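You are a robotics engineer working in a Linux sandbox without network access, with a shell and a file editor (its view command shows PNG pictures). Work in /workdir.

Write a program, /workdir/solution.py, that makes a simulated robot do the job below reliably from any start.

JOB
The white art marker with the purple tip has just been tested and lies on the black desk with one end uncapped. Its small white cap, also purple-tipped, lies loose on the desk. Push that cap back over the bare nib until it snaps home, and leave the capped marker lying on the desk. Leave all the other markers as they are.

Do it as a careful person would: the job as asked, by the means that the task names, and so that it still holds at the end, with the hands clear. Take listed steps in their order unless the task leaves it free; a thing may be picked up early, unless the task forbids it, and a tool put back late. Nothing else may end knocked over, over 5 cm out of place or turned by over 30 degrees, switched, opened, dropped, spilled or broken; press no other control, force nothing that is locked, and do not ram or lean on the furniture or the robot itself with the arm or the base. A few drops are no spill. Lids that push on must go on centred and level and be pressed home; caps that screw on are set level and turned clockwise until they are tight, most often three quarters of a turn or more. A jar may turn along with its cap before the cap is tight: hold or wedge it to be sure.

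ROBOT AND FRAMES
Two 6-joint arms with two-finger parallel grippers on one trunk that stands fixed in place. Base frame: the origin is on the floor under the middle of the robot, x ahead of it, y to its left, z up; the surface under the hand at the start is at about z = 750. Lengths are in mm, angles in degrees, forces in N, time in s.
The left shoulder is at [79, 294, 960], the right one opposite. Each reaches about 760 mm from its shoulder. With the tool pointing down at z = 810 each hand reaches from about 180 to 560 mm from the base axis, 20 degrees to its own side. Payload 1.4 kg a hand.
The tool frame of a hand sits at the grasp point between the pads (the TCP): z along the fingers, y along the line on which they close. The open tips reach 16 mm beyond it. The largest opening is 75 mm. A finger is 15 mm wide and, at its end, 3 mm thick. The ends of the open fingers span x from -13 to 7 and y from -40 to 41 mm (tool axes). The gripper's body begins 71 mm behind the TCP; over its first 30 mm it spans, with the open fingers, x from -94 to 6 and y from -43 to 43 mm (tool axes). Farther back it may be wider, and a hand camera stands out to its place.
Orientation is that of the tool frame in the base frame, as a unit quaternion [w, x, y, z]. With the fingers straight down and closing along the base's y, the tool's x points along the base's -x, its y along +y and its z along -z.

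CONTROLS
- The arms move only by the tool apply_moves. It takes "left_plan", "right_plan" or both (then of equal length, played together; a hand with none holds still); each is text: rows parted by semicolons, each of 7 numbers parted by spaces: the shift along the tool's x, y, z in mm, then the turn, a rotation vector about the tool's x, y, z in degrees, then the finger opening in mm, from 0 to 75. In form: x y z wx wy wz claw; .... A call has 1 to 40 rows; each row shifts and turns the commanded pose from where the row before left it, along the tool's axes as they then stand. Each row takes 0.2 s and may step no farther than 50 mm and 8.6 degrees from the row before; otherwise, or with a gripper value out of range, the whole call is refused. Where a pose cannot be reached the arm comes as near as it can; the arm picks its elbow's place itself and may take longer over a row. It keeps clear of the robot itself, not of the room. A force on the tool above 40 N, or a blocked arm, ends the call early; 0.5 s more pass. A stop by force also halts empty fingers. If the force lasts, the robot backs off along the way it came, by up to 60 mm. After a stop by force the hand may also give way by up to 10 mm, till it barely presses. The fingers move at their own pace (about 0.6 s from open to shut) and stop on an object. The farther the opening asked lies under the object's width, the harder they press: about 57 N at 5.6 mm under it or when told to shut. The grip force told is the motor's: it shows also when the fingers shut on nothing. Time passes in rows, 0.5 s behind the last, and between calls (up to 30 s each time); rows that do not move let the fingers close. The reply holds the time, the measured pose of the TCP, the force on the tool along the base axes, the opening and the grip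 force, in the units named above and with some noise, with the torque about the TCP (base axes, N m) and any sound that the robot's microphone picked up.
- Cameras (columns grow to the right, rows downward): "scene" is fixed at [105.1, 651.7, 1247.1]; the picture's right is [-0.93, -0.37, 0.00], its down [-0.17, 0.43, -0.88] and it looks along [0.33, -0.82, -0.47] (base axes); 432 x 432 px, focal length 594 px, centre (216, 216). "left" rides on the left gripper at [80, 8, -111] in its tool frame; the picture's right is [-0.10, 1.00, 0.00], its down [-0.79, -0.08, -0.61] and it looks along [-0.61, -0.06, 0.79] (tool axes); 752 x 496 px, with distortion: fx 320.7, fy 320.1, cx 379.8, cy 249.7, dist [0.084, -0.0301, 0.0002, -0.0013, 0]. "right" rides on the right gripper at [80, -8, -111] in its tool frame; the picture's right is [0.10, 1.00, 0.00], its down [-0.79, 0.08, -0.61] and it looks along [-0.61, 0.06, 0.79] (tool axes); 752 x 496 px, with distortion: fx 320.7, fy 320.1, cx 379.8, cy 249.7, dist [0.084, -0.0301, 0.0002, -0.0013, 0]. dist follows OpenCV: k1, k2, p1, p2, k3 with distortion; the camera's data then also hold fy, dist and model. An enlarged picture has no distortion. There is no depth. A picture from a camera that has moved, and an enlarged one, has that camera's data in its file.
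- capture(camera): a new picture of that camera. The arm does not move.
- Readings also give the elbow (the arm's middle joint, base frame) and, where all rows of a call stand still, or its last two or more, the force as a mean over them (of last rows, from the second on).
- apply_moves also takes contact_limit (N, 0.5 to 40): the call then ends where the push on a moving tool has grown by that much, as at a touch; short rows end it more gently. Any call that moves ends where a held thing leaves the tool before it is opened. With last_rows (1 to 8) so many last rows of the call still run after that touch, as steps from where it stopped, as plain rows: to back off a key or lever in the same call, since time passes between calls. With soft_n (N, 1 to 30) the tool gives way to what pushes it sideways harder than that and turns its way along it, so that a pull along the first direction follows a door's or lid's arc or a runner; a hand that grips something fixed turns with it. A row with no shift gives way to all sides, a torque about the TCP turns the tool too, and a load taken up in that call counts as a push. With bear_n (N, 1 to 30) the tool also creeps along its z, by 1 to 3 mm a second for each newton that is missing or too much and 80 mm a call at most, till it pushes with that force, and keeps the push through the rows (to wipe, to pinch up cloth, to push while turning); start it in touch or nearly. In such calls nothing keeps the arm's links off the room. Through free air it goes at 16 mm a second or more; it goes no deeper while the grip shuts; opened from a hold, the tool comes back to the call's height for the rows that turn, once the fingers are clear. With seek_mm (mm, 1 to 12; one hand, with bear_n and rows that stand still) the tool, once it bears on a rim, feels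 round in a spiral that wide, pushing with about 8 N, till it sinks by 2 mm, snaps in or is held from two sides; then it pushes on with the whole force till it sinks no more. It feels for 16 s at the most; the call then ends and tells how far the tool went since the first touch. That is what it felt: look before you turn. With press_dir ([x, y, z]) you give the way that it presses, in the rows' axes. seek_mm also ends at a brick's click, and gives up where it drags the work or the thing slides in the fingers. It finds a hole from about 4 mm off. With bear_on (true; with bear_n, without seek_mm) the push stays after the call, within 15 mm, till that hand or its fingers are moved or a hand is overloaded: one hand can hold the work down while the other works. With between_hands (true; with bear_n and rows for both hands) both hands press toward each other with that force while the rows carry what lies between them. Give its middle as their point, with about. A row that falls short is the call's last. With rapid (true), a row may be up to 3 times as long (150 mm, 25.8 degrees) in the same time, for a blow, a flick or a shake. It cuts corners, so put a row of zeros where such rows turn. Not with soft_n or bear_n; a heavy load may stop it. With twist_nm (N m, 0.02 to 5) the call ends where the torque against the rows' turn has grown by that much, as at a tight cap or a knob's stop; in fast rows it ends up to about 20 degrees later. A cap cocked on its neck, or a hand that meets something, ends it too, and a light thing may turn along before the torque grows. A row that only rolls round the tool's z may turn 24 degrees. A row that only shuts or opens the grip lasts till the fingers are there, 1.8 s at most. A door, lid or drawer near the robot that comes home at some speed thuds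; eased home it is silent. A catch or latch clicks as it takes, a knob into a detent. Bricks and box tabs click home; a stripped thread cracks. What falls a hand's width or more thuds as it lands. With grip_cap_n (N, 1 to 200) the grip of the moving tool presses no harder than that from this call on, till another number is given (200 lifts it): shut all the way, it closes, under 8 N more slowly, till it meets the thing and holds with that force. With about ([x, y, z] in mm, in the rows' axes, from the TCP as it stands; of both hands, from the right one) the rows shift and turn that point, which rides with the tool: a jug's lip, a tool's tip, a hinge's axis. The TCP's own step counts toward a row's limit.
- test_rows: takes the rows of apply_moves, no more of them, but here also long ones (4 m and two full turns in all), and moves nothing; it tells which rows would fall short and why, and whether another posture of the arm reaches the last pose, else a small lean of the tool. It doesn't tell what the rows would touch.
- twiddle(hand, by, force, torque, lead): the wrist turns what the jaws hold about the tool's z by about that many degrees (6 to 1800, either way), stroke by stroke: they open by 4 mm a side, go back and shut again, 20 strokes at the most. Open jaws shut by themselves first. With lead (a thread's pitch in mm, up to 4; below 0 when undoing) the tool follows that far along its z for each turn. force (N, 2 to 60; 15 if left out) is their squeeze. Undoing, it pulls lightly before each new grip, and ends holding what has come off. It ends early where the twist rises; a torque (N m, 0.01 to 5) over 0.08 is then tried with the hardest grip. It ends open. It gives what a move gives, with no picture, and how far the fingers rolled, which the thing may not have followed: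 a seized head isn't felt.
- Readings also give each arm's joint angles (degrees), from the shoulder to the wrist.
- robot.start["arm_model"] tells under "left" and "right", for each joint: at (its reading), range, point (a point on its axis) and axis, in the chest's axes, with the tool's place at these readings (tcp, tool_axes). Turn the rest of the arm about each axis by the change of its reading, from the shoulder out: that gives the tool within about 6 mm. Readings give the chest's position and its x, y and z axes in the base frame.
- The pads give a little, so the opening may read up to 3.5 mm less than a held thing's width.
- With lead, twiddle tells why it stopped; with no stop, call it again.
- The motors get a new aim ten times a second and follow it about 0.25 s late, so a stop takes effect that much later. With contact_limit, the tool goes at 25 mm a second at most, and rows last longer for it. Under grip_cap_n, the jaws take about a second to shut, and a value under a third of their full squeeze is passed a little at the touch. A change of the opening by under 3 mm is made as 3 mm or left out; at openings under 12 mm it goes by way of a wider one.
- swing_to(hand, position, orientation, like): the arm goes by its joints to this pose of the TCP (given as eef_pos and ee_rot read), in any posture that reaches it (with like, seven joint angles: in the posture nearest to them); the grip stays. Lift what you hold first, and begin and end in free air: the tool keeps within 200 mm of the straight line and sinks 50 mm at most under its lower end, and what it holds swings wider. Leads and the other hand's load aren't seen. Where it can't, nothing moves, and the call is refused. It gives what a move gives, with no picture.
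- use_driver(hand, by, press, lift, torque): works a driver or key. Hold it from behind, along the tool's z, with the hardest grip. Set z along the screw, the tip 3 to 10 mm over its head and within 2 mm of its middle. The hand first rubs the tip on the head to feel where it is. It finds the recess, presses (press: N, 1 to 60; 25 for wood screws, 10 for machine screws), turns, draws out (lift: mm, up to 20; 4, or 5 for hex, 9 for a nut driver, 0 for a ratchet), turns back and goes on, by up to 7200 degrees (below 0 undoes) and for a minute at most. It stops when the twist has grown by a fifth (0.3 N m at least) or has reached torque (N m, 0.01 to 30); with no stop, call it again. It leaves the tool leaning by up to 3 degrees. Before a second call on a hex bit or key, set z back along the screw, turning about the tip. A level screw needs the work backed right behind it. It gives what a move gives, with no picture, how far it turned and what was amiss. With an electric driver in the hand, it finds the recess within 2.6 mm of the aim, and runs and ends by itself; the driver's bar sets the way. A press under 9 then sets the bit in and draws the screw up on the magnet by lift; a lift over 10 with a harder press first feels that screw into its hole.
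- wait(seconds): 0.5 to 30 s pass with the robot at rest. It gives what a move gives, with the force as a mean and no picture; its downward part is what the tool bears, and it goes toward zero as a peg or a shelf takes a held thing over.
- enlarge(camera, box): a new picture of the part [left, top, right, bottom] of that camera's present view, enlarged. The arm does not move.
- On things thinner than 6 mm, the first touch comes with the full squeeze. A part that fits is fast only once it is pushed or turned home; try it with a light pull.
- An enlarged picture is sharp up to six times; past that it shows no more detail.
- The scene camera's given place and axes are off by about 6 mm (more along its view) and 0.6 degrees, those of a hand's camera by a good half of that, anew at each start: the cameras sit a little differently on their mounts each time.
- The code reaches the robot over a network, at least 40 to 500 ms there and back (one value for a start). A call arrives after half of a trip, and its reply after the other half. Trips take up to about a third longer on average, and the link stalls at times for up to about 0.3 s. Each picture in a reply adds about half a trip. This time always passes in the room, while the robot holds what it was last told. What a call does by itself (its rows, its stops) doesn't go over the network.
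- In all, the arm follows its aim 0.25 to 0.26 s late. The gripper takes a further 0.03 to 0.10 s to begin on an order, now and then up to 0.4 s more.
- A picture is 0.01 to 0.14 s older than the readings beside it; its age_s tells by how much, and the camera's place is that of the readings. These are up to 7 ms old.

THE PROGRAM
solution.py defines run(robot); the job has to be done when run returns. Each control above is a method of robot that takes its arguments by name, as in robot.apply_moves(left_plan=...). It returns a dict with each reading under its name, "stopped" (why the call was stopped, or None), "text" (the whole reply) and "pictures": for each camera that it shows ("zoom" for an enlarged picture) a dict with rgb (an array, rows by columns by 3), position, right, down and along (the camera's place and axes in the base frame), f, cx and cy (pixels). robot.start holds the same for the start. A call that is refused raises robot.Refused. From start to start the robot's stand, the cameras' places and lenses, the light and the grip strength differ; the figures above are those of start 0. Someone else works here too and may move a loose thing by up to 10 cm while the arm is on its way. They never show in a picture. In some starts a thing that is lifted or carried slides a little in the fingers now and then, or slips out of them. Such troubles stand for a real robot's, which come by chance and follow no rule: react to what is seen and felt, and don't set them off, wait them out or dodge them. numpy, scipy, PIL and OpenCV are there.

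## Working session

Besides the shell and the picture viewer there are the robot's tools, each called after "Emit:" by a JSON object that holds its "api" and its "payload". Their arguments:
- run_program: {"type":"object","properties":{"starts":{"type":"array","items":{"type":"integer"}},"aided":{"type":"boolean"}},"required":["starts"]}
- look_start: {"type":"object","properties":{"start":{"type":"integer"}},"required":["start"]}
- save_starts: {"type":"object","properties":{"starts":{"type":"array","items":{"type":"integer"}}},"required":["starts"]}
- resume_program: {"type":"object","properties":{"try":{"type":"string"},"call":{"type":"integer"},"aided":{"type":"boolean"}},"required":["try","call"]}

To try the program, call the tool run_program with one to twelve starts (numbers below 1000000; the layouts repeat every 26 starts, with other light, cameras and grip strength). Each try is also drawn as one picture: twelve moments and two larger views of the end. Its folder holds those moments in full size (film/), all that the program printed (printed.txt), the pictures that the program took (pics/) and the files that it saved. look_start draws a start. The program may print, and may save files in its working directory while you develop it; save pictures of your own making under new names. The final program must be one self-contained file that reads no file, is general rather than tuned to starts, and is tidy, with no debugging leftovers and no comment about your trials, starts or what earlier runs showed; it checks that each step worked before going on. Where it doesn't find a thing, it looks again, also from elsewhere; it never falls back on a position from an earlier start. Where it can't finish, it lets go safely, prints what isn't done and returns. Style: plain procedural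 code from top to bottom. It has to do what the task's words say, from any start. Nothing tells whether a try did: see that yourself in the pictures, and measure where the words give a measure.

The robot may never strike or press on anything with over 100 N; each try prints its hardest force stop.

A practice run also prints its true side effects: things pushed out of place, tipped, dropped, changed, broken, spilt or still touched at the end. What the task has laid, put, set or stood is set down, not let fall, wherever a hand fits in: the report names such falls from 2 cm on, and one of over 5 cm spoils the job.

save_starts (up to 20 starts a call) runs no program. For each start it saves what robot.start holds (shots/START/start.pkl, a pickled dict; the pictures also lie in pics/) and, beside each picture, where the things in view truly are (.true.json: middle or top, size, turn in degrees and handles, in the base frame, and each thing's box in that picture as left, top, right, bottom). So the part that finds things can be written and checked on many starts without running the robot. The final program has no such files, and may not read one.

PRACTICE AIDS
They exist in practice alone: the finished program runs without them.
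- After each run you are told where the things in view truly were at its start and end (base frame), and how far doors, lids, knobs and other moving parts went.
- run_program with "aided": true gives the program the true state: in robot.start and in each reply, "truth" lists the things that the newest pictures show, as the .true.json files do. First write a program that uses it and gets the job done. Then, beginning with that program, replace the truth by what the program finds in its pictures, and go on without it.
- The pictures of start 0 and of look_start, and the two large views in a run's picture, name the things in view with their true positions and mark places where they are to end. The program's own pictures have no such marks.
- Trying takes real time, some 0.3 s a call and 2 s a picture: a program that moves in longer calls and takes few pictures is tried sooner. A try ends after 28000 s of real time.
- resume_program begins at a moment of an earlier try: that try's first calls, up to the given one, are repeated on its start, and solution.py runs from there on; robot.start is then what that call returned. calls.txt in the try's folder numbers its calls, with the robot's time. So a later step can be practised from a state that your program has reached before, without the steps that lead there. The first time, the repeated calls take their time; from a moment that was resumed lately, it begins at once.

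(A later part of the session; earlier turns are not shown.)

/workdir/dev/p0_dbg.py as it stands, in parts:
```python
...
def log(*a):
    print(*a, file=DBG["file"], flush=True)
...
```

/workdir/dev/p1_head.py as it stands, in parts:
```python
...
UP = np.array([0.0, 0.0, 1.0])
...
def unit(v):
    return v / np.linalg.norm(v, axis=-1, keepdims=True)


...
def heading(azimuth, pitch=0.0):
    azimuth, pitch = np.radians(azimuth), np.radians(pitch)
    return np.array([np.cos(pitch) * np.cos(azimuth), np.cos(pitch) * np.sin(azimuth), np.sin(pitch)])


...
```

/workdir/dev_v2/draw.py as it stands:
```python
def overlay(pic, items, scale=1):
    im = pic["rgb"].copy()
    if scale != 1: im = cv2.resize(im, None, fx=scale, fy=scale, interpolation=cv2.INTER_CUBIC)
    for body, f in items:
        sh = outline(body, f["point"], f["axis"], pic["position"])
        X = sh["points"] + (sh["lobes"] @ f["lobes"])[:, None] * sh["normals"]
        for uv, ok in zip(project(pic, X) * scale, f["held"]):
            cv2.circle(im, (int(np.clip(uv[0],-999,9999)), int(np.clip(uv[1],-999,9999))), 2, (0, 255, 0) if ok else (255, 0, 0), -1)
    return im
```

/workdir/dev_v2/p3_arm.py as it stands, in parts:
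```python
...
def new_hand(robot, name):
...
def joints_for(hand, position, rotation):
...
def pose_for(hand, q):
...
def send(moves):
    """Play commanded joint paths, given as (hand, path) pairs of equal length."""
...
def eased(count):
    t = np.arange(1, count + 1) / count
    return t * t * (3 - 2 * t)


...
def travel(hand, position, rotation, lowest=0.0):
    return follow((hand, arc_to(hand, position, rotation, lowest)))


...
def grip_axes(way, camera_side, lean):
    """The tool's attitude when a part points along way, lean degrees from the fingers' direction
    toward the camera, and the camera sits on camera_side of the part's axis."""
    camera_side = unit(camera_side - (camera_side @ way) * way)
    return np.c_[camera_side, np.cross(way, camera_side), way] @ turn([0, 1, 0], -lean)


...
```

```bash
cd /workdir && grep -v "truth\|held \|pic " runs/008_start4/log.txt | awk '/JOINT/{f=1} f' | cut -c1-230 | sed -n 1,100p
```

```text
JOINT gap 52.05 lat [-8.4   4.39 16.95] tilt [ 2.1  -1.08 -5.08] skew [-2.71  6.54 -3.97]
t=108.8 right rows 8 at [374.1 173.4 832.1] cmd-off [-1.12  1.31 -4.87] op 13.7/51 F [-2.6, -2.2, 2.4]
      J right want [ 3.59  4.04 -6.8   6.14  6.99 -1.67] miss [-0.24  0.13 -1.62  1.05 -0.29 -0.25] lead [ 0.25  0.64 -0.38  0.25  0.32  0.02] lag [-0.27 -0.88 -2.   -1.23 -0.68 -0.23] [0.01 0.77 0.36 1.31 0.04 0.49]
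t=109.8 right rows 2 at [370.1 171.2 829.9] cmd-off [-1.05  1.98  7.09] op 13.7/51 F [3.1, 1.0, -2.2]
      J right want [ 0.24 -0.13  1.62 -1.05  0.29  0.25] miss [-0.12  0.02 -0.3  -0.34 -0.29 -0.03] lead [ 0.37 -0.9   0.66 -0.89  0.62  0.52] lag [-0.27 -0.88 -2.   -1.23 -0.68  0.02] [0.25 0.64 0.36 0.25 0.32 0.49]
t=110.6 right rows 1 at [368.4 170.8 827.4] cmd-off [-2.34  0.02  3.22] op 13.7/52 F [2.9, 2.5, -3.5]
      J right want [ 0.12 -0.02  0.3   0.34  0.29  0.03] miss [ 0.14 -0.11  0.08  0.02  0.4   0.33] lead [ 0.22 -0.79  0.57  0.23  0.21  0.19] lag [-0.27 -0.9  -2.   -0.89 -0.68  0.02] [0.37 0.64 0.66 0.25 0.62 0.52]
JOINT gap 19.37 lat [ 1.57 -0.07 -0.71] tilt [ 1.84  0.19 -0.12] skew [-3.64  8.55 -3.78]
t=112.0 right rows 2 at [364.7 179.3 827.5] cmd-off [-2.68 -2.36 -8.04] op 13.7/51 F [1.7, 1.5, 0.7]
      J right want [ 1.47  0.24  0.41 -1.61  3.02  1.35] miss [ 0.14 -0.03 -0.01 -0.43  0.02  0.1 ] lead [ 0.08  0.66  0.59 -0.46  0.2   0.42] lag [-0.27 -0.79 -2.   -0.89 -0.68  0.02] [0.22 0.64 0.57 0.23 0.21 0.52]
t=112.8 right rows 1 at [365.  176.2 821.2] cmd-off [-0.59 -3.56 -5.91] op 13.7/51 F [-1.1, -1.6, 0.9]
      J right want [-0.14  0.03  0.01  0.43 -0.02 -0.1 ] miss [-0.06  0.29  0.1   0.32  0.21 -0.05] lead [-0.21  0.37  0.49 -0.08 -0.01  0.08] lag [-0.27 -0.79 -2.   -0.46 -0.68  0.02] [0.08 0.66 0.59 0.23 0.2  0.42]
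t=113.7 right rows 1 at [369.8 183.2 832.8] cmd-off [ 1.6   4.75 14.68] op 13.7/50 F [0.1, 0.4, -0.5]
      J right want [ 0.06 -0.29 -0.1  -0.32 -0.21  0.05] miss [-0.    0.27 -1.35 -0.38 -0.14  0.48] lead [ 0.09 -1.06 -0.65 -0.08 -0.54 -0.06] lag [-0.21 -0.79 -2.   -0.46 -0.68  0.08] [ 0.08  0.37  0.49 -0.08 -0.01  0.42]
JOINT gap 6.49 lat [6.36 3.1  7.25] tilt [-0.3  -0.17 -0.45] skew [-4.03  5.69 -0.5 ]
t=115.4 right rows 2 at [365.  179.9 827.7] cmd-off [-4.01 -1.25 -6.77] op 13.7/51 F [1.1, 0.8, 0.8]
      J right want [ 0.28  0.21  1.44 -1.14  0.12 -0.28] miss [-0.15 -0.17 -0.06  0.03 -0.1  -0.02] lead [ 0.23  0.54  0.55 -0.48  0.09 -0.04] lag [-0.21 -1.06 -2.   -0.46 -0.54 -0.06] [ 0.09  0.37  0.49 -0.08 -0.01  0.42]
t=116.2 right rows 1 at [363.3 179.3 826.4] cmd-off [-3.74 -0.4  -7.39] op 13.7/51 F [0.3, 0.4, 1.6]
      J right want [ 0.15  0.17  0.06 -0.03  0.1   0.02] miss [-0.06 -0.16  0.3  -0.23 -0.1   0.03] lead [ 0.3   0.7   0.25 -0.25  0.18 -0.07] lag [-0.21 -1.06 -2.   -0.48 -0.54 -0.04] [ 0.23  0.54  0.55 -0.08  0.09  0.42]
t=117.0 right rows 1 at [368.5 184.9 834.2] cmd-off [-0.85  3.26 -3.27] op 13.7/50 F [-5.0, -6.6, 4.1]
      J right want [ 0.06  0.16 -0.3   0.23  0.1  -0.03] miss [-0.   -0.16 -1.21  0.01  0.13 -0.06] lead [ 0.3   0.86 -0.79 -0.09  0.05 -0.  ] lag [-0.21 -1.06 -2.   -0.48 -0.54 -0.07] [ 0.3   0.7   0.25 -0.08  0.18  0.42]
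JOINT gap 5.85 lat [6.5  3.9  9.67] tilt [-0.96 -0.73 -2.07] skew [-4.57  6.44 -0.92]
t=118.8 right rows 3 at [362.  182.4 828. ] cmd-off [-1.06  1.45  6.3 ] op 13.7/51 F [1.7, 0.6, -2.6]
      J right want [ 0.19 -0.25  0.48  2.19 -0.01 -1.68] miss [ 0.11 -0.17  0.11 -0.37 -0.01  0.54] lead [ 0.19 -0.89  0.14  0.28  0.06 -0.54] lag [-0.21 -1.06 -2.   -0.48 -0.54 -0.  ] [ 0.3   0.86  0.25 -0.09  0.05  0.42]
t=119.7 right rows 1 at [368.9 186.2 833.9] cmd-off [ 0.84 -0.32 -6.05] op 13.7/51 F [-3.3, -3.7, 2.5]
      J right want [-0.11  0.17 -0.11  0.37  0.01 -0.54] miss [-0.1  -0.04 -1.48  0.15  0.17 -0.22] lead [-0.11  0.9  -0.52  0.13 -0.1  -0.32] lag [-0.21 -0.89 -2.   -0.48 -0.54 -0.54] [0.19 0.86 0.14 0.28 0.06 0.42]
t=120.9 right rows 3 at [361.  182.5 824.6] cmd-off [-2.94 -1.28 -5.99] op 13.7/50 F [-2.6, -2.2, 3.7]
      J right want [ 0.1   0.04  1.48 -0.15 -0.17  0.22] miss [ 0.11  0.32 -0.18 -0.19 -0.34  0.17] lead [ 0.09  0.58  0.32 -0.3  -0.19  0.25] lag [-0.11 -0.89 -2.   -0.48 -0.54 -0.32] [ 0.19  0.9   0.14  0.13 -0.1   0.42]
JOINT gap 4.89 lat [-1.98 -0.46 -0.81] tilt [0.88 0.36 0.72] skew [-4.25  7.45 -0.6 ]
t=122.3 right rows 1 at [361.5 182.4 825.5] cmd-off [-1.65 -0.87 -6.55] op 13.7/51 F [0.9, 0.7, 1.7]
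      J right want [ 0.06  0.29  0.46 -1.82  0.63  0.85] miss [-0.04 -0.26 -0.04  0.74 -0.35 -0.19] lead [ 0.13  0.84  0.36 -1.04  0.25  0.44] lag [-0.11 -0.89 -2.   -0.3  -0.54 -0.32] [ 0.09  0.58  0.32  0.13 -0.1   0.25]
t=123.1 right rows 1 at [362.1 182.8 825. ] cmd-off [-1.22 -0.84 -6.5 ] op 13.7/51 F [0.7, 0.0, 2.6]
      J right want [ 0.04  0.26  0.04 -0.74  0.35  0.19] miss [ 0.04  0.01  0.17 -0.35  0.04 -0.07] lead [ 0.09  0.83  0.19 -0.69  0.2   0.5 ] lag [-0.11 -0.89 -2.   -1.04 -0.54 -0.32] [0.13 0.84 0.36 0.13 0.25 0.44]
JOINT gap 5.11 lat [-0.13  0.25  0.67] tilt [-0.06  0.03 -0.56] skew [-3.59  7.76 -1.52]
t=124.7 right rows 2 at [368.5 193.7 826. ] cmd-off [-0.72  4.04 -0.95] op 13.7/51 F [-2.7, -5.0, 2.3]
      J right want [ 0.74  1.23 -2.25  1.41  0.75  0.04] miss [-0.35  0.25 -1.37  0.46 -0.28  0.29] lead [ 0.44  0.57 -0.63 -0.33  0.48  0.21] lag [-0.11 -0.89 -2.   -0.69 -0.54 -0.32] [0.09 0.83 0.19 0.13 0.2  0.5 ]
t=125.7 right rows 2 at [361.7 193.  823.1] cmd-off [-0.34  1.92  7.33] op 13.7/51 F [1.7, 2.3, -6.0]
      J right want [ 0.35 -0.25  1.37 -0.46  0.28 -0.29] miss [ 0.2  -0.05 -0.12 -0.26  0.13 -0.22] lead [ 0.24 -0.85  0.3  -0.42  0.35 -0.1 ] lag [-0.11 -0.89 -2.   -0.69 -0.54 -0.32] [0.44 0.57 0.19 0.13 0.48 0.21]
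t=126.7 right rows 1 at [362.2 190.1 821.1] cmd-off [-2.58 -1.65 -6.78] op 13.7/52 F [-3.0, -1.6, 0.5]
      J right want [-0.2   0.05  0.12  0.26 -0.13  0.22] miss [-0.08 -0.06  0.28 -0.15 -0.07  0.27] lead [-0.03  0.64  0.03  0.28 -0.46 -0.06] lag [-0.11 -0.85 -2.   -0.42 -0.54 -0.1 ] [0.24 0.57 0.3  0.13 0.35 0.21]
JOINT gap -1.40 lat [-4.25 -0.44 -0.27] tilt [ 0.02 -0.03 -0.16] skew [ 1.12 10.02 -2.61]
t=128.0 right rows 1 at [369.1 194.8 824.4] cmd-off [1.87 1.9  2.24] op 13.7/51 F [-4.5, -4.8, 2.5]
      J right want [-0.34  0.28 -1.04  0.98 -0.23 -0.29] miss [-0.01  0.35 -1.61  1.06 -0.4  -0.37] lead [-0.02  0.29 -0.39 -0.78 -0.06  0.27] lag [-0.03 -0.85 -2.   -0.42 -0.46 -0.1 ] [0.24 0.64 0.03 0.28 0.35 0.21]
t=129.1 right rows 2 at [367.3 192.1 822.2] cmd-off [2.55 0.59 9.62] op 13.7/51 F [4.6, 5.3, -4.5]
      J right want [ 0.01 -0.35  1.61 -1.06  0.4   0.37] miss [-0.01  0.16 -0.64  0.53 -0.22 -0.03] lead [-0.01 -1.01  0.67 -1.31  0.57  0.3 ] lag [-0.02 -0.85 -2.   -0.78 -0.06 -0.1 ] [0.24 0.29 0.03 0.28 0.35 0.27]
t=129.9 right rows 1 at [366.8 190.8 822.2] cmd-off [2.2  0.36 8.86] op 13.7/51 F [2.3, 2.4, -2.7]
      J right want [ 0.01 -0.16  0.64 -0.53  0.22  0.03] miss [ 0.12 -0.12  0.29 -0.56  0.55  0.05] lead [-0.13 -0.89  0.38 -0.75  0.02  0.26] lag [-0.02 -1.01 -2.   -1.31 -0.06 -0.1 ] [0.24 0.29 0.67 0.28 0.57 0.3 ]
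JOINT gap -0.70 lat [ 0.6  -0.11 -0.41] tilt [-0.45  0.12  0.3 ] skew [ 0.89 10.85 -1.39]
t=131.3 right rows 1 at [368.6 196.  825.3] cmd-off [2.63 7.24 7.99] op 13.7/51 F [-4.8, -7.2, 2.1]
      J right want [ 0.16  0.65 -0.83 -0.03 -0.39  0.19] miss [ 0.01 -0.2  -0.61  0.44  0.19 -0.06] lead [ 0.23  0.49 -1.39 -1.19 -0.25  0.32] lag [-0.13 -0.89 -2.   -0.75 -0.06 -0.1 ] [0.24 0.29 0.38 0.28 0.57 0.26]
t=132.1 right rows 1 at [366.5 196.3 824.2] cmd-off [-3.63 -1.82 -5.47] op 13.7/51 F [0.7, 0.5, 3.0]
      J right want [-0.01  0.2   0.61 -0.44 -0.19  0.06] miss [ 0.15  0.01 -0.29 -0.37  0.06  0.02] lead [ 0.08  0.48  0.67 -0.82 -0.31  0.3 ] lag [-0.13 -0.89 -1.39 -1.19 -0.25 -0.1 ] [0.23 0.49 0.38 0.28 0.57 0.32]
t=133.0 right rows 1 at [365.1 192.  819.4] cmd-off [-2.02 -2.46 -7.01] op 13.7/51 F [1.6, 2.6, 0.4]
      J right want [-0.15 -0.01  0.29  0.37 -0.06 -0.02] miss [-0.07 -0.06  0.43  0.08 -0.12  0.27] lead [-0.06  0.54  0.24  0.2  -0.19  0.04] lag [-0.13 -0.89 -1.39 -0.82 -0.31 -0.1 ] [0.08 0.48 0.67 0.28 0.57 0.3 ]
JOINT gap -2.91 lat [-1.86 -0.79 -1.83] tilt [-0.14 -0.08 -0.25] skew [ 1.77 10.98 -2.05]
t=134.3 right rows 1 at [369.6 197.1 825.1] cmd-off [ 3.29  1.91 12.7 ] op 13.7/51 F [-1.3, -1.8, -2.7]
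      J right want [-0.13 -0.18 -0.72  1.22 -0.16 -0.29] miss [ 0.13  0.13 -1.27  0.78  0.13  0.06] lead [-0.19 -1.02 -0.12 -0.58 -0.33 -0.16] lag [-0.06 -0.89 -1.39 -0.82 -0.19 -0.1 ] [0.08 0.54 0.24 0.2  0.57 0.3 ]
t=135.4 right rows 2 at [368.7 194.7 823.8] cmd-off [ 0.7  -0.95  8.74] op 13.7/51 F [3.3, 3.2, -1.2]
      J right want [-0.13 -0.13  1.27 -0.78 -0.13 -0.06] miss [ 0.03  0.05 -0.42 -0.16  0.13  0.05] lead [-0.22 -1.07  0.67 -0.66 -0.45 -0.21] lag [-0.19 -1.02 -1.39 -0.82 -0.33 -0.16] [0.08 0.54 0.24 0.2  0.57 0.3 ]
t=136.2 right rows 1 at [367.1 192.2 821.9] cmd-off [-0.36 -1.38  5.38] op 13.7/51 F [3.4, 5.0, -4.6]
      J right want [-0.03 -0.05  0.42  0.16 -0.13 -0.05] miss [-0.1  -0.17  0.    0.34 -0.2  -0.19] lead [-0.13 -0.91  0.67 -0.14 -0.26 -0.02] lag [-0.22 -1.07 -1.39 -0.66 -0.45 -0.21] [0.08 0.54 0.67 0.2  0.57 0.3 ]
JOINT gap -2.67 lat [-0.28 -0.17 -0.43] tilt [ 0.3  -0.02 -0.31] skew [ 2.11 10.86 -1.2 ]
t=137.8 right rows 2 at [369.7 200.6 822.5] cmd-off [2.09 4.5  0.57] op 13.7/51 F [-5.4, -7.7, 3.9]
      J right want [ 0.84  0.96 -1.77  0.82  1.11  0.33] miss [-0.24 -0.19 -0.61  0.87 -0.14 -0.11] lead [ 0.31  0.73 -0.78 -1.01  0.71  0.41] lag [-0.13 -0.91 -1.39 -0.66 -0.26 -0.02] [ 0.08  0.54  0.67 -0.14  0.57  0.3 ]
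t=138.6 right rows 1 at [368.4 200.2 820.5] cmd-off [-4.6  -1.07 -8.91] op 13.7/51 F [2.2, -0.2, 1.0]
      J right want [ 0.24  0.19  0.61 -0.87  0.14  0.11] miss [-0.04 -0.02  0.11 -0.46  0.4   0.21] lead [ 0.35  0.75  0.55 -0.55  0.31  0.2 ] lag [-0.13 -0.91 -0.78 -1.01 -0.26 -0.02] [ 0.31  0.73  0.67 -0.14  0.71  0.41]
t=139.4 right rows 1 at [367.9 200.4 820. ] cmd-off [-3.34  3.69 -2.16] op 13.7/51 F [-3.6, -4.9, 3.4]
      J right want [ 0.04  0.02 -0.11  0.46 -0.4  -0.21] miss [ 0.01 -0.    0.04 -0.25  0.4   0.06] lead [ 0.33  0.75 -0.82  0.11 -0.66 -0.08] lag [-0.13 -0.91 -0.78 -1.01 -0.26 -0.02] [ 0.35  0.75  0.55 -0.14  0.31  0.2 ]
JOINT gap -6.52 lat [3.43 0.55 0.89] tilt [-0.38  0.19  0.5 ] skew [-0.35 14.44 -3.4 ]
t=140.8 right rows 1 at [363.2 200.2 819.3] cmd-off [-5.38 -0.63 -6.97] op 13.7/51 F [0.9, 0.3, 2.1]
      J right want [ 0.09  0.16  0.73 -1.29 -0.46  0.3 ] miss [ 0.13 -0.04  0.21 -0.35 -0.04  0.18] lead [ 0.21  0.79  0.35 -0.66 -0.62  0.02] lag [-0.13 -0.91 -0.82 -1.01 -0.66 -0.08] [0.35 0.75 0.55 0.11 0.31 0.2 ]
t=141.6 right rows 1 at [367.2 199.5 818.8] cmd-off [ 0.85  0.96 -3.33] op 13.7/51 F [-4.6, -4.5, 2.9]
      J right want [-0.13  0.04 -0.21  0.35  0.04 -0.18] miss [-0.17  0.16 -0.29  0.06  0.12  0.01] lead [ 0.05  0.63 -0.53  0.05  0.19 -0.09] lag [-0.13 -0.91 -0.82 -0.66 -0.62 -0.08] [0.21 0.79 0.35 0.11 0.31 0.2 ]
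t=142.4 right rows 1 at [363.9 200.8 820.5] cmd-off [-1.91  1.39  7.72] op 13.7/51 F [3.3, 3.5, -4.0]
      J right want [ 0.17 -0.16  0.29 -0.06 -0.12 -0.01] miss [ 0.06 -0.07 -0.16  0.05 -0.28 -0.13] lead [ 0.15 -0.84  0.51 -0.71 -0.34  0.04] lag [-0.13 -0.91 -0.53 -0.66 -0.62 -0.09] [0.21 0.63 0.35 0.05 0.19 0.2 ]
JOINT gap -9.37 lat [-0.93  0.09  0.49] tilt [ 0.1  -0.07 -0.38] skew [ 0.29 13.19 -1.42]
t=143.8 right rows 1 at [365.1 202.4 820. ] cmd-off [-0.52  1.51 -3.59] op 13.7/51 F [-2.5, -4.0, 2.1]
      J right want [ 0.12  0.17 -0.6   0.74  0.32 -0.17] miss [-0.05  0.02 -0.13  0.08 -0.1  -0.17] lead [ 0.21  0.62 -0.4  -0.03  0.29  0.21] lag [-0.13 -0.84 -0.53 -0.71 -0.34  0.04] [0.15 0.63 0.51 0.05 0.19 0.2 ]
JOINT gap -10.41 lat [1.13 0.52 1.25] tilt [ 0.07 -0.04 -0.23] skew [-0.03 13.69 -2.89]
t=145.2 right rows 1 at [364.1 201.4 819.2] cmd-off [-0.73  2.    6.85] op 13.7/51 F [3.2, 3.5, -2.7]
      J right want [ 0.12 -0.08  0.3  -0.05  0.25 -0.08] miss [-0.04 -0.11  0.14 -0.03  0.01  0.08] lead [ 0.25 -0.73  0.37 -0.68  0.28 -0.04] lag [-0.13 -0.84 -0.4  -0.71 -0.34  0.04] [ 0.21  0.62  0.51 -0.03  0.29  0.21]
JOINT gap -9.76 lat [-0.19 -0.19 -0.52] tilt [-0.04  0.06  0.02] skew [ 0.52 14.37 -2.57]
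t=146.7 right rows 2 at [362.9 208.7 817.6] cmd-off [-0.18  2.39 -4.16] op 13.7/51 F [-3.3, -5.9, 2.8]
      J right want [ 0.68  1.19 -1.92  0.58  0.55  0.37] miss [ 0.07 -0.28  0.45 -0.24  0.21 -0.19] lead [ 0.19  0.9  -0.85  0.21  0.08  0.4 ] lag [-0.13 -0.73 -0.4  -0.68 -0.34 -0.04] [ 0.25  0.62  0.37 -0.03  0.28  0.21]
t=147.6 right rows 1 at [364.7 209.  817.2] cmd-off [ 0.46  1.24 -3.96] op 13.7/51 F [-2.4, -2.9, 2.7]
      J right want [-0.07  0.28 -0.45  0.24 -0.21  0.19] miss [-0.13 -0.   -0.18  0.29 -0.14 -0.22] lead [-0.    0.9  -0.67 -0.08 -0.2   0.62] lag [-0.13 -0.73 -0.85 -0.68 -0.34 -0.04] [0.19 0.9  0.37 0.21 0.08 0.4 ]
t=148.4 right rows 1 at [363.3 210.  817.1] cmd-off [-2.78 -1.81 -8.54] op 13.7/51 F [3.5, 2.5, -1.6]
      J right want [ 0.13  0.    0.18 -0.29  0.14  0.22] miss [ 0.11  0.06  0.05 -0.24  0.14  0.37] lead [ 0.08  0.84  0.32 -0.44 -0.07  0.26] lag [-0.   -0.73 -0.67 -0.68 -0.2  -0.04] [ 0.19  0.9   0.37 -0.08  0.08  0.62]
JOINT gap -18.65 lat [0.73 0.19 0.33] tilt [-0.18 -0.18 -0.55] skew [ 0.01 14.38 -3.02]
t=150.6 left rows 5 at [368.7 252.6 810.4] cmd-off [  2.35 -13.64   7.3 ] op 13.4/51 F [-2.3, 2.9, -1.2]
t=150.6 right rows 5 at [361.3 210.4 816.3] cmd-off [-11.06   3.79  -7.59] op 13.7/51 F [-1.7, -5.2, 3.2]
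t=152.2 left rows 5 at [369.4 251.7 810.7] cmd-off [  5.28 -26.15  15.63] op 13.4/51 F [-1.1, 7.0, -2.6]
t=152.2 right rows 5 at [361.1 210.7 816.6] cmd-off [-21.27   9.25  -7.73] op 13.7/52 F [1.7, -5.3, 3.6]
t=153.8 left rows 5 at [369.5 250.3 810.9] cmd-off [  8.62 -37.71  24.69] op 13.4/51 F [-2.6, 10.1, -2.3]
t=153.8 right rows 5 at [359.8 211.7 816.9] cmd-off [-30.49  13.77  -7.88] op 13.7/51 F [4.6, -8.2, 3.3]
   !! None ['heard: snap']
PRESS 12.0 True
t=155.5 left rows 5 at [368.6 254.  809.9] cmd-off [-1.36 -1.22 -0.16] op 13.4/51 F [1.2, 0.5, -0.9]
t=155.5 right rows 5 at [362.1 210.1 815.9] cmd-off [-1.58 -1.91 -7.34] op 13.7/51 F [-1.0, -0.8, 2.3]
t=156.9 right rows 3 at [362.1 210.  815.8] cmd-off [-1.58 -1.81 -7.24] op 37.7/0 F [0.0, 0.5, 0.8]
```

```bash
cd /workdir && grep -B1 "J right" runs/008_start4/log.txt | grep -v "^--" | cut -c1-220 | sed -n 1,34p; python3 - <<'EOF'
import re,glob,numpy as np
np.set_printoptions(precision=2,suppress=True,linewidth=200)
for f in sorted(glob.glob('/workdir/runs/00[78]*/log.txt')):
    D={'left':[], 'right':[]}; rows={}
    for l in open(f):
        m=re.match(r't=\S+ (\w+) rows (\d+)',l)
        if m: rows[m[1]]=int(m[2])
        if l.startswith('      J'):
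            a=[np.array(x.split(),float) for x in re.findall(r'\[(.*?)\]',l)]
            D[l.split()[1]].append((rows[l.split()[1]],a[0]+a[1],a[2]))
    for h in D:
        if not D[h]: continue
        tr=np.array([d[1] for d in D[h]]); le=np.array([d[2] for d in D[h]])
        out=''
        for j in range(6):
            p=le[tr[:,j]>0.3,j]; n=le[tr[:,j]<-0.3,j]
            iq=lambda v:'%5.2f±%.2f'%(np.median(v),1.48*np.median(np.abs(v-np.median(v))))
            out+=' | %s %s'%(iq(n),iq(p))
        print(f[14:24],h[0],out)
EOF
```

```text
   truth [('purple', [400.0, 80.0, 757.0], -90.0, 90), ('fine e', [380.0, -40.0, 765.0], -90.0, 0)]
      J right want [ -19.51  -20.36   57.48 -101.28   13.24  -27.35] miss [-0.27  0.21 -0.17  0.4   0.09 -0.27] lead [-0.03  0.34  0.57 -0.9   0.31 -0.08] lag [-0.3  -0.55 -0.4  -0.5  -0.4  -0.35] [0.3  0.55 0.4  0.5  0.
   truth [('purple', [400.0, 80.0, 757.0], -90.0, 90), ('fine e', [380.0, -40.0, 765.0], -90.0, 0)]
      J right want [-15.59  16.16 -36.28  84.   -12.89  -7.53] miss [ 0.13 -0.49  0.47  0.14  0.    0.13] lead [-0.15  0.83 -0.87  0.36 -0.4  -0.21] lag [-0.03 -0.55 -0.4  -0.9  -0.4  -0.08] [0.3  0.34 0.57 0.5  0.31 0.3
   truth [('purple', [357.0, 332.0, 791.0], 160.0, 91), ('fine e', [380.0, -40.0, 765.0], -90.0, 0)]
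      J right want [ 39.72  23.17 -39.91  16.62  -0.    39.72] miss [ 0.07 -0.52  1.13 -0.95 -0.61 -0.16] lead [ 0.23  1.35 -2.    1.31  0.21  0.51] lag [-0.15 -0.55 -0.87 -0.9  -0.4  -0.21] [0.3  0.83 0.57 0.36 0.31 0.3
   truth [('purple', [357.0, 332.0, 791.0], 160.0, 91), ('fine e', [380.0, -40.0, 765.0], -90.0, 0)]
      J right want [ -0.66 -14.29  42.3  -50.99  -8.68 -58.51] miss [ 0.    0.77 -0.11 -0.38  0.03  0.18] lead [-0.15  0.58  0.68 -0.52 -0.43 -0.39] lag [-0.15 -0.55 -2.   -0.9  -0.4  -0.21] [0.23 1.35 0.57 1.31 0.31 0.5
   truth [('purple', [357.0, 332.0, 791.0], 160.0, 91), ('fine e', [380.0, -40.0, 765.0], -90.0, 0)]
      J right want [-0.71  3.36  2.68 -6.21 -0.31 -0.84] miss [ 0.11  0.48  0.7  -0.17  0.13 -0.16] lead [-0.27  0.88 -0.02 -0.35 -0.56 -0.23] lag [-0.15 -0.55 -2.   -0.52 -0.43 -0.39] [0.23 1.35 0.68 1.31 0.31 0.51]
   truth [('purple', [357.0, 333.0, 791.0], 160.0, 91), ('fine e', [380.0, -40.0, 765.0], -90.0, 0), ('fine e', [819.0, -47.0, 757.0], -86.0, 90)]
      J right want [ 0.04  2.33  0.67 -4.04 -0.06  0.31] miss [ 0.16  0.26 -0.27  0.12 -0.02  0.3 ] lead [ 0.08  0.61  0.25 -0.47 -0.53  0.21] lag [-0.27 -0.55 -2.   -0.35 -0.56 -0.23] [ 0.23  0.88 -0.02  1.31  0.31  0.5
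   truth [('purple', [357.0, 333.0, 791.0], 160.0, 91), ('fine e', [380.0, -40.0, 765.0], -90.0, 0), ('fine e', [819.0, -47.0, 757.0], -86.0, 90)]
      J right want [ 0.01  1.14  0.6  -1.87  0.09 -0.14] miss [ 0.03  0.05 -0.11  0.06  0.23 -0.24] lead [ 0.05  0.56  0.36 -0.53  0.08  0.01] lag [-0.27 -0.55 -2.   -0.47 -0.53 -0.23] [0.08 0.61 0.25 1.31 0.31 0.21]
   truth [('purple', [357.0, 333.0, 791.0], 160.0, 91), ('fine e', [385.0, -37.0, 799.0], -90.0, 1), ('fine e', [819.0, -47.0, 757.0], -86.0, 90)]
      J right want [ 0.   -4.09 -1.87  5.95  0.    0.  ] miss [-0.02  0.33 -1.68  1.11  0.01 -0.06] lead [ 0.07 -0.88 -0.32  0.19  0.07  0.07] lag [-0.27 -0.55 -2.   -0.53 -0.53 -0.23] [0.08 0.56 0.36 1.31 0.08 0.21]
   truth [('purple', [357.0, 271.0, 792.0], -178.0, 73), ('fine e', [384.0, 107.0, 865.0], -165.0, 76)]
      J right want [ -1.42  11.02   8.23 -51.41 -29.75 107.84] miss [-0.06 -0.24 -1.54 -0.11  0.14 -0.04] lead [ 0.14  0.8  -0.46 -0.43 -0.68  0.25] lag [-0.27 -0.88 -2.   -0.53 -0.53 -0.23] [0.08 0.56 0.36 1.31 0.08 0.2
   truth [('purple', [357.0, 271.0, 792.0], -178.0, 73), ('fine e', [371.0, 149.0, 847.0], -167.0, 79)]
      J right want [ 5.52  6.87 -1.3  -9.9   4.55  7.37] miss [ 0.13  0.03 -1.71  0.81  0.04 -0.24] lead [ 0.01  0.77 -0.29 -1.23  0.04  0.49] lag [-0.27 -0.88 -2.   -0.43 -0.68 -0.23] [0.14 0.8  0.36 1.31 0.08 0.25]
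   truth [('purple', [357.0, 271.0, 792.0], -178.0, 73), ('fine e', [381.0, 180.0, 825.0], -168.0, 74)]
      J right want [ 3.59  4.04 -6.8   6.14  6.99 -1.67] miss [-0.24  0.13 -1.62  1.05 -0.29 -0.25] lead [ 0.25  0.64 -0.38  0.25  0.32  0.02] lag [-0.27 -0.88 -2.   -1.23 -0.68 -0.23] [0.01 0.77 0.36 1.31 0.04 0.49]
   truth [('purple', [358.0, 271.0, 792.0], -178.0, 73), ('fine e', [377.0, 178.0, 822.0], -168.0, 74)]
      J right want [ 0.24 -0.13  1.62 -1.05  0.29  0.25] miss [-0.12  0.02 -0.3  -0.34 -0.29 -0.03] lead [ 0.37 -0.9   0.66 -0.89  0.62  0.52] lag [-0.27 -0.88 -2.   -1.23 -0.68  0.02] [0.25 0.64 0.36 0.25 0.32 0.49]
   truth [('purple', [358.0, 271.0, 792.0], -178.0, 73), ('fine e', [375.0, 178.0, 819.0], -169.0, 74)]
      J right want [ 0.12 -0.02  0.3   0.34  0.29  0.03] miss [ 0.14 -0.11  0.08  0.02  0.4   0.33] lead [ 0.22 -0.79  0.57  0.23  0.21  0.19] lag [-0.27 -0.9  -2.   -0.89 -0.68  0.02] [0.37 0.64 0.66 0.25 0.62 0.52]
   truth [('purple', [358.0, 271.0, 792.0], -178.0, 73), ('fine e', [372.0, 186.0, 820.0], -170.0, 74)]
      J right want [ 1.47  0.24  0.41 -1.61  3.02  1.35] miss [ 0.14 -0.03 -0.01 -0.43  0.02  0.1 ] lead [ 0.08  0.66  0.59 -0.46  0.2   0.42] lag [-0.27 -0.79 -2.   -0.89 -0.68  0.02] [0.22 0.64 0.57 0.23 0.21 0.52]
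   truth [('purple', [358.0, 271.0, 792.0], -178.0, 73), ('fine e', [371.0, 184.0, 814.0], -170.0, 73)]
      J right want [-0.14  0.03  0.01  0.43 -0.02 -0.1 ] miss [-0.06  0.29  0.1   0.32  0.21 -0.05] lead [-0.21  0.37  0.49 -0.08 -0.01  0.08] lag [-0.27 -0.79 -2.   -0.46 -0.68  0.02] [0.08 0.66 0.59 0.23 0.2  0.42]
   truth [('purple', [358.0, 271.0, 792.0], -178.0, 73), ('fine e', [376.0, 191.0, 825.0], -170.0, 75)]
      J right want [ 0.06 -0.29 -0.1  -0.32 -0.21  0.05] miss [-0.    0.27 -1.35 -0.38 -0.14  0.48] lead [ 0.09 -1.06 -0.65 -0.08 -0.54 -0.06] lag [-0.21 -0.79 -2.   -0.46 -0.68  0.08] [ 0.08  0.37  0.49 -0.08 -0.01  0.4
   truth [('purple', [358.0, 271.0, 792.0], -178.0, 73), ('fine e', [372.0, 187.0, 821.0], -170.0, 74)]
      J right want [ 0.28  0.21  1.44 -1.14  0.12 -0.28] miss [-0.15 -0.17 -0.06  0.03 -0.1  -0.02] lead [ 0.23  0.54  0.55 -0.48  0.09 -0.04] lag [-0.21 -1.06 -2.   -0.46 -0.54 -0.06] [ 0.09  0.37  0.49 -0.08 -0.01  0.4
008_start2 l  | -0.12±0.06  0.07±0.13 | -0.36±0.53  0.88±0.33 | -0.33±0.34  0.48±0.24 | -0.90±0.42 -0.22±0.59 | -0.09±0.18  0.14±0.15 | -0.32±0.15  0.14±0.20
008_start2 r  | -0.21±0.13  0.12±0.07 | -0.86±0.55  0.50±0.33 | -0.15±0.43  0.53±0.24 | -0.51±0.38  0.21±0.34 | -0.30±0.27  0.43±0.16 | -0.18±0.18  0.35±0.16
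008_start3 l  | -0.13±0.19  0.21±0.10 | -0.56±0.82  0.53±0.18 | -0.27±0.52  0.36±0.37 | -0.37±0.41  0.08±0.36 | -0.27±0.27  0.03±0.27 | -0.35±0.19  0.17±0.10
008_start3 r  | -0.16±0.06  0.18±0.25 | -0.70±0.44  0.61±0.25 | -0.21±0.25  0.42±0.18 | -0.65±0.52  0.14±0.27 | -0.37±0.10  0.44±0.37 | -0.35±0.12  0.17±0.22
008_start4 l  | -0.38±0.52  0.18±0.13 | -0.35±0.37  0.72±0.21 | -0.43±0.53  0.21±0.21 | -0.45±0.24 -0.14±0.58 | -0.34±0.16  0.21±0.12 | -0.40±0.24  0.31±0.24
008_start4 r  | -0.12±0.15  0.23±0.09 | -0.27±1.08  0.64±0.22 | -0.61±0.32  0.38±0.27 | -0.53±0.24  0.03±0.29 | -0.34±0.22  0.25±0.13 | -0.15±0.25  0.25±0.09
008_start5 l  | -0.20±0.12  0.28±0.12 | -0.42±0.64  0.64±0.19 | -0.70±0.46 -0.28±0.28 |  0.19±0.24  0.50±0.28 | -0.21±0.27  0.21±0.34 | -0.06±0.22  0.30±0.13
008_start5 r  | -0.14±0.21  0.20±0.13 | -0.72±0.20  0.71±0.17 | -0.58±0.31 -0.02±0.28 | -0.32±0.40  0.35±0.29 | -0.20±0.18  0.19±0.15 | -0.25±0.18  0.20±0.12
008_start6 l  | -0.21±0.07  0.16±0.06 | -0.64±0.29  0.60±0.13 | -0.40±0.27  0.26±0.25 | -0.42±0.30  0.36±0.21 | -0.35±0.23 -0.02±0.13 | -0.34±0.16  0.10±0.22
008_start6 r  | -0.24±0.10  0.20±0.09 | -1.10±0.16  0.62±0.15 | -0.68±0.27  0.13±0.23 | -0.08±0.47  0.71±0.41 | -0.41±0.22  0.19±0.26 | -0.26±0.21  0.37±0.18
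008_start8 l  | -0.07±0.24  0.17±0.12 | -0.34±0.50  0.37±0.13 | -0.44±0.25  0.28±0.21 | -0.25±0.36  0.46±0.40 | -0.15±0.36  0.78±0.75 | -0.45±0.27  0.17±0.24
008_start8 r  | -0.29±0.24  0.10±0.19 | -0.56±0.65  0.78±0.33 | -0.64±0.44  0.12±0.30 | -0.27±0.42  0.49±0.65 | -0.48±0.28  0.23±0.32 | -0.22±0.21  0.17±0.23
```

```bash
cd /workdir && cat > dev/e5.py <<'EOF'
def raw(hand, path):
    send([(hand, list(path))])
    return joints_for(hand, *hand["pose"])

def run(robot):
    import pickle
    R = new_hand(robot, "right")
    axis = heading(-80, 24); sw = unit(np.cross(UP, axis)); r = np.radians(-57)
    side = np.cos(r) * np.cross(axis, sw) + np.sin(r) * sw
    rot = grip_axes(-axis, side, 21)
    L = new_hand(robot, "left")
    travel(L, np.array([350., 330, 900]), L["pose"][1])
    travel(R, np.array([395., 110, 850]), rot)
    q0 = joints_for(R, *R["command"])
    out = dict(ramp=[], A=[], B=[], C=[], D=[])
    for d in list(np.arange(0.15, 1.6, 0.15)) + list(np.arange(1.35, -1.6, -0.15)) + list(np.arange(-1.35, 1.3, 0.15)):
        out["ramp"].append((q0 + d, raw(R, [q0 + d])))
    ramp = np.array(out["ramp"]); lead = ramp[:, 0] - ramp[:, 1]
    hi, lo = lead[-3:].mean(0), lead[27:30].mean(0)
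    mid, half = (hi + lo) / 2, (hi - lo) / 2
    log("mid", mid, "half", half)
    rng = np.random.default_rng(1)
    base = R["pose"][0].copy()
    goals = [joints_for(R, base + rng.normal(size=3) * 2.0, Rotation.from_rotvec(rng.normal(size=3) * 0.4, degrees=True).as_matrix() @ rot) for _ in range(14)]
    for mode in "ABCD":
        for g in goals:
            here = joints_for(R, *R["pose"]); cmd = joints_for(R, *R["command"])
            sgn = np.sign(g - here)
            if mode == "A":
                path = [g + mid + sgn * half]
            elif mode == "B":
                slack = here + mid + 0.7 * sgn * half
                path = [cmd + t * (slack - cmd) for t in eased(3)] + [slack + t * (g + mid + sgn * half - slack) for t in eased(6)]
            elif mode == "C":
                path = [cmd + t * (g + mid - cmd) for t in eased(2)]
                for k, a in enumerate(np.linspace(1.3, 0.6, 8)):
                    path += [g + mid + a * half * (-1) ** k] * 2
                path += [g + mid]
            else:
                path = [cmd + t * (g + mid + sgn * half - cmd) for t in eased(5)]
            now = raw(R, path)
            out[mode].append((here, g, path[-1], now))
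            log(mode, pose_for(R, now)[0] - pose_for(R, g)[0], now - g)
    pickle.dump(out, open("out.pkl", "wb"))
EOF
cat dev/p1_head.py dev/p2_vision.py dev/draw.py dev/p0_dbg.py dev/p3_arm.py dev/e5.py > solution.py
```

```text
(no output)
```

Emit:
{"api": "run_program", "payload": {"starts": [4,5]}}

```text
start 4: the program ran to its end; ended at 182 s after 106 calls; force stops 0; side effects: none; picture: runs/009_start4/film.png
truly, at the start (base frame, mm): purple-tipped art marker middle [400.0, 80.0, 757.0], turned -90.0 degrees; chisel end cap middle [340.0, 80.0, 757.0], turned 90.0 degrees; fine end cap middle [380.0, -40.0, 765.0], turned -90.0 degrees; spare paper sheet middle [575.0, -200.0, 750.0], its own corners [[473.0, -50.0, 750.0], [468.0, -347.0, 750.0], [678.0, -351.0, 750.0], [683.0, -54.0, 750.0]], 100% lying open; paper sheet middle [578.0, -198.0, 750.0], its own corners [[473.0, -50.0, 750.0], [474.0, -347.0, 752.0], [683.0, -346.0, 752.0], [683.0, -49.0, 750.0]], 100% lying open; chisel end cap middle [699.0, -56.0, 757.0], turned 94.0 degrees; chisel end cap middle [700.0, -88.0, 757.0], turned 94.0 degrees; chisel end cap middle [700.0, -104.0, 757.0], turned 94.0 degrees; chisel end cap middle [700.0, -120.0, 757.0], turned 94.0 degrees; chisel end cap middle [701.0, -136.0, 757.0], turned 93.0 degrees; chisel end cap middle [701.0, -152.0, 757.0], turned 92.0 degrees; chisel end cap middle [701.0, -168.0, 757.0], turned 92.0 degrees; black-capped Inkwold whiteboard marker middle [746.0, -17.0, 758.0], turned -86.0 degrees; chisel end cap middle [704.0, -184.0, 757.0], turned 92.0 degrees; chisel end cap middle [701.0, -200.0, 757.0], turned 92.0 degrees
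truly, at the end (base frame, mm): purple-tipped art marker middle [400.0, 80.0, 757.0], turned -90.0 degrees; chisel end cap middle [340.0, 80.0, 757.0], turned 90.0 degrees; fine end cap middle [380.0, -40.0, 765.0], turned -90.0 degrees; small whiteboard middle [595.0, 512.0, 754.0], turned -87.0 degrees; paper sheet middle [578.0, -198.0, 750.0], its own corners [[473.0, -50.0, 750.0], [474.0, -347.0, 752.0], [683.0, -346.0, 752.0], [683.0, -49.0, 750.0]], 100% lying open; spare paper sheet middle [575.0, -200.0, 750.0], its own corners [[473.0, -50.0, 750.0], [468.0, -347.0, 750.0], [678.0, -351.0, 750.0], [683.0, -54.0, 750.0]], 100% lying open; black-capped Inkwold whiteboard marker middle [746.0, -17.0, 758.0], turned -86.0 degrees; navy-capped Dolmiska whiteboard marker middle [748.0, -35.0, 758.0], turned -86.0 degrees; marker cap middle [797.0, -13.0, 758.0], turned -86.0 degrees; board eraser middle [770.0, 410.0, 763.0], turned -80.0 degrees

start 5: the program ran to its end; ended at 175 s after 106 calls; force stops 0; side effects: none; picture: runs/009_start5/film.png
truly, at the start (base frame, mm): purple-tipped art marker middle [350.0, 80.0, 757.0], turned -90.0 degrees; fine end cap middle [330.0, -40.0, 765.0], turned -90.0 degrees; chisel end cap middle [290.0, 80.0, 757.0], turned 90.0 degrees; spare paper sheet middle [525.0, -201.0, 750.0], its own corners [[423.0, -50.0, 750.0], [418.0, -347.0, 750.0], [628.0, -351.0, 750.0], [633.0, -54.0, 750.0]], 100% lying open; paper sheet middle [528.0, -198.0, 750.0], its own corners [[423.0, -50.0, 750.0], [423.0, -347.0, 752.0], [633.0, -346.0, 752.0], [633.0, -49.0, 750.0]], 100% lying open; chisel end cap middle [651.0, -152.0, 757.0], turned 92.0 degrees; chisel end cap middle [651.0, -136.0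, 757.0], turned 93.0 degrees; chisel end cap middle [651.0, -168.0, 757.0], turned 92.0 degrees; chisel end cap middle [650.0, -120.0, 757.0], turned 94.0 degrees; chisel end cap middle [650.0, -104.0, 757.0], turned 94.0 degrees; chisel end cap middle [651.0, -200.0, 757.0], turned 92.0 degrees; chisel end cap middle [654.0, -184.0, 757.0], turned 92.0 degrees; chisel end cap middle [650.0, -88.0, 757.0], turned 94.0 degrees; chisel end cap middle [652.0, -216.0, 757.0], turned 92.0 degrees; chisel end cap middle [652.0, -232.0, 757.0], turned 91.0 degrees; chisel end cap middle [649.0, -56.0, 757.0], turned 94.0 degrees
truly, at the end (base frame, mm): purple-tipped art marker middle [350.0, 80.0, 757.0], turned -90.0 degrees; chisel end cap middle [290.0, 80.0, 757.0], turned 90.0 degrees; fine end cap middle [330.0, -40.0, 765.0], turned -90.0 degrees; small whiteboard middle [545.0, 512.0, 754.0], turned -87.0 degrees; chisel end cap middle [649.0, -56.0, 757.0], turned 94.0 degrees; chisel end cap middle [650.0, -88.0, 757.0], turned 94.0 degrees; black-capped Inkwold whiteboard marker middle [696.0, -17.0, 758.0], turned -86.0 degrees; paper sheet middle [528.0, -198.0, 750.0], its own corners [[423.0, -50.0, 750.0], [423.0, -347.0, 752.0], [633.0, -346.0, 752.0], [633.0, -49.0, 750.0]], 100% lying open; chisel end cap middle [650.0, -104.0, 757.0], turned 94.0 degrees; navy-capped Dolmiska whiteboard marker middle [698.0, -35.0, 758.0], turned -86.0 degrees; spare paper sheet middle [525.0, -201.0, 750.0], its own corners [[423.0, -50.0, 750.0], [418.0, -347.0, 750.0], [628.0, -351.0, 750.0], [633.0, -54.0, 750.0]], 100% lying open; chisel end cap middle [650.0, -120.0, 757.0], turned 94.0 degrees; chisel end cap middle [651.0, -136.0, 757.0], turned 93.0 degrees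; grey-tipped art marker middle [709.0, -51.0, 757.0], turned -86.0 degrees; chisel end cap middle [651.0, -152.0, 757.0], turned 92.0 degrees; teal-tipped art marker middle [709.0, -83.0, 757.0], turned -86.0 degrees
```

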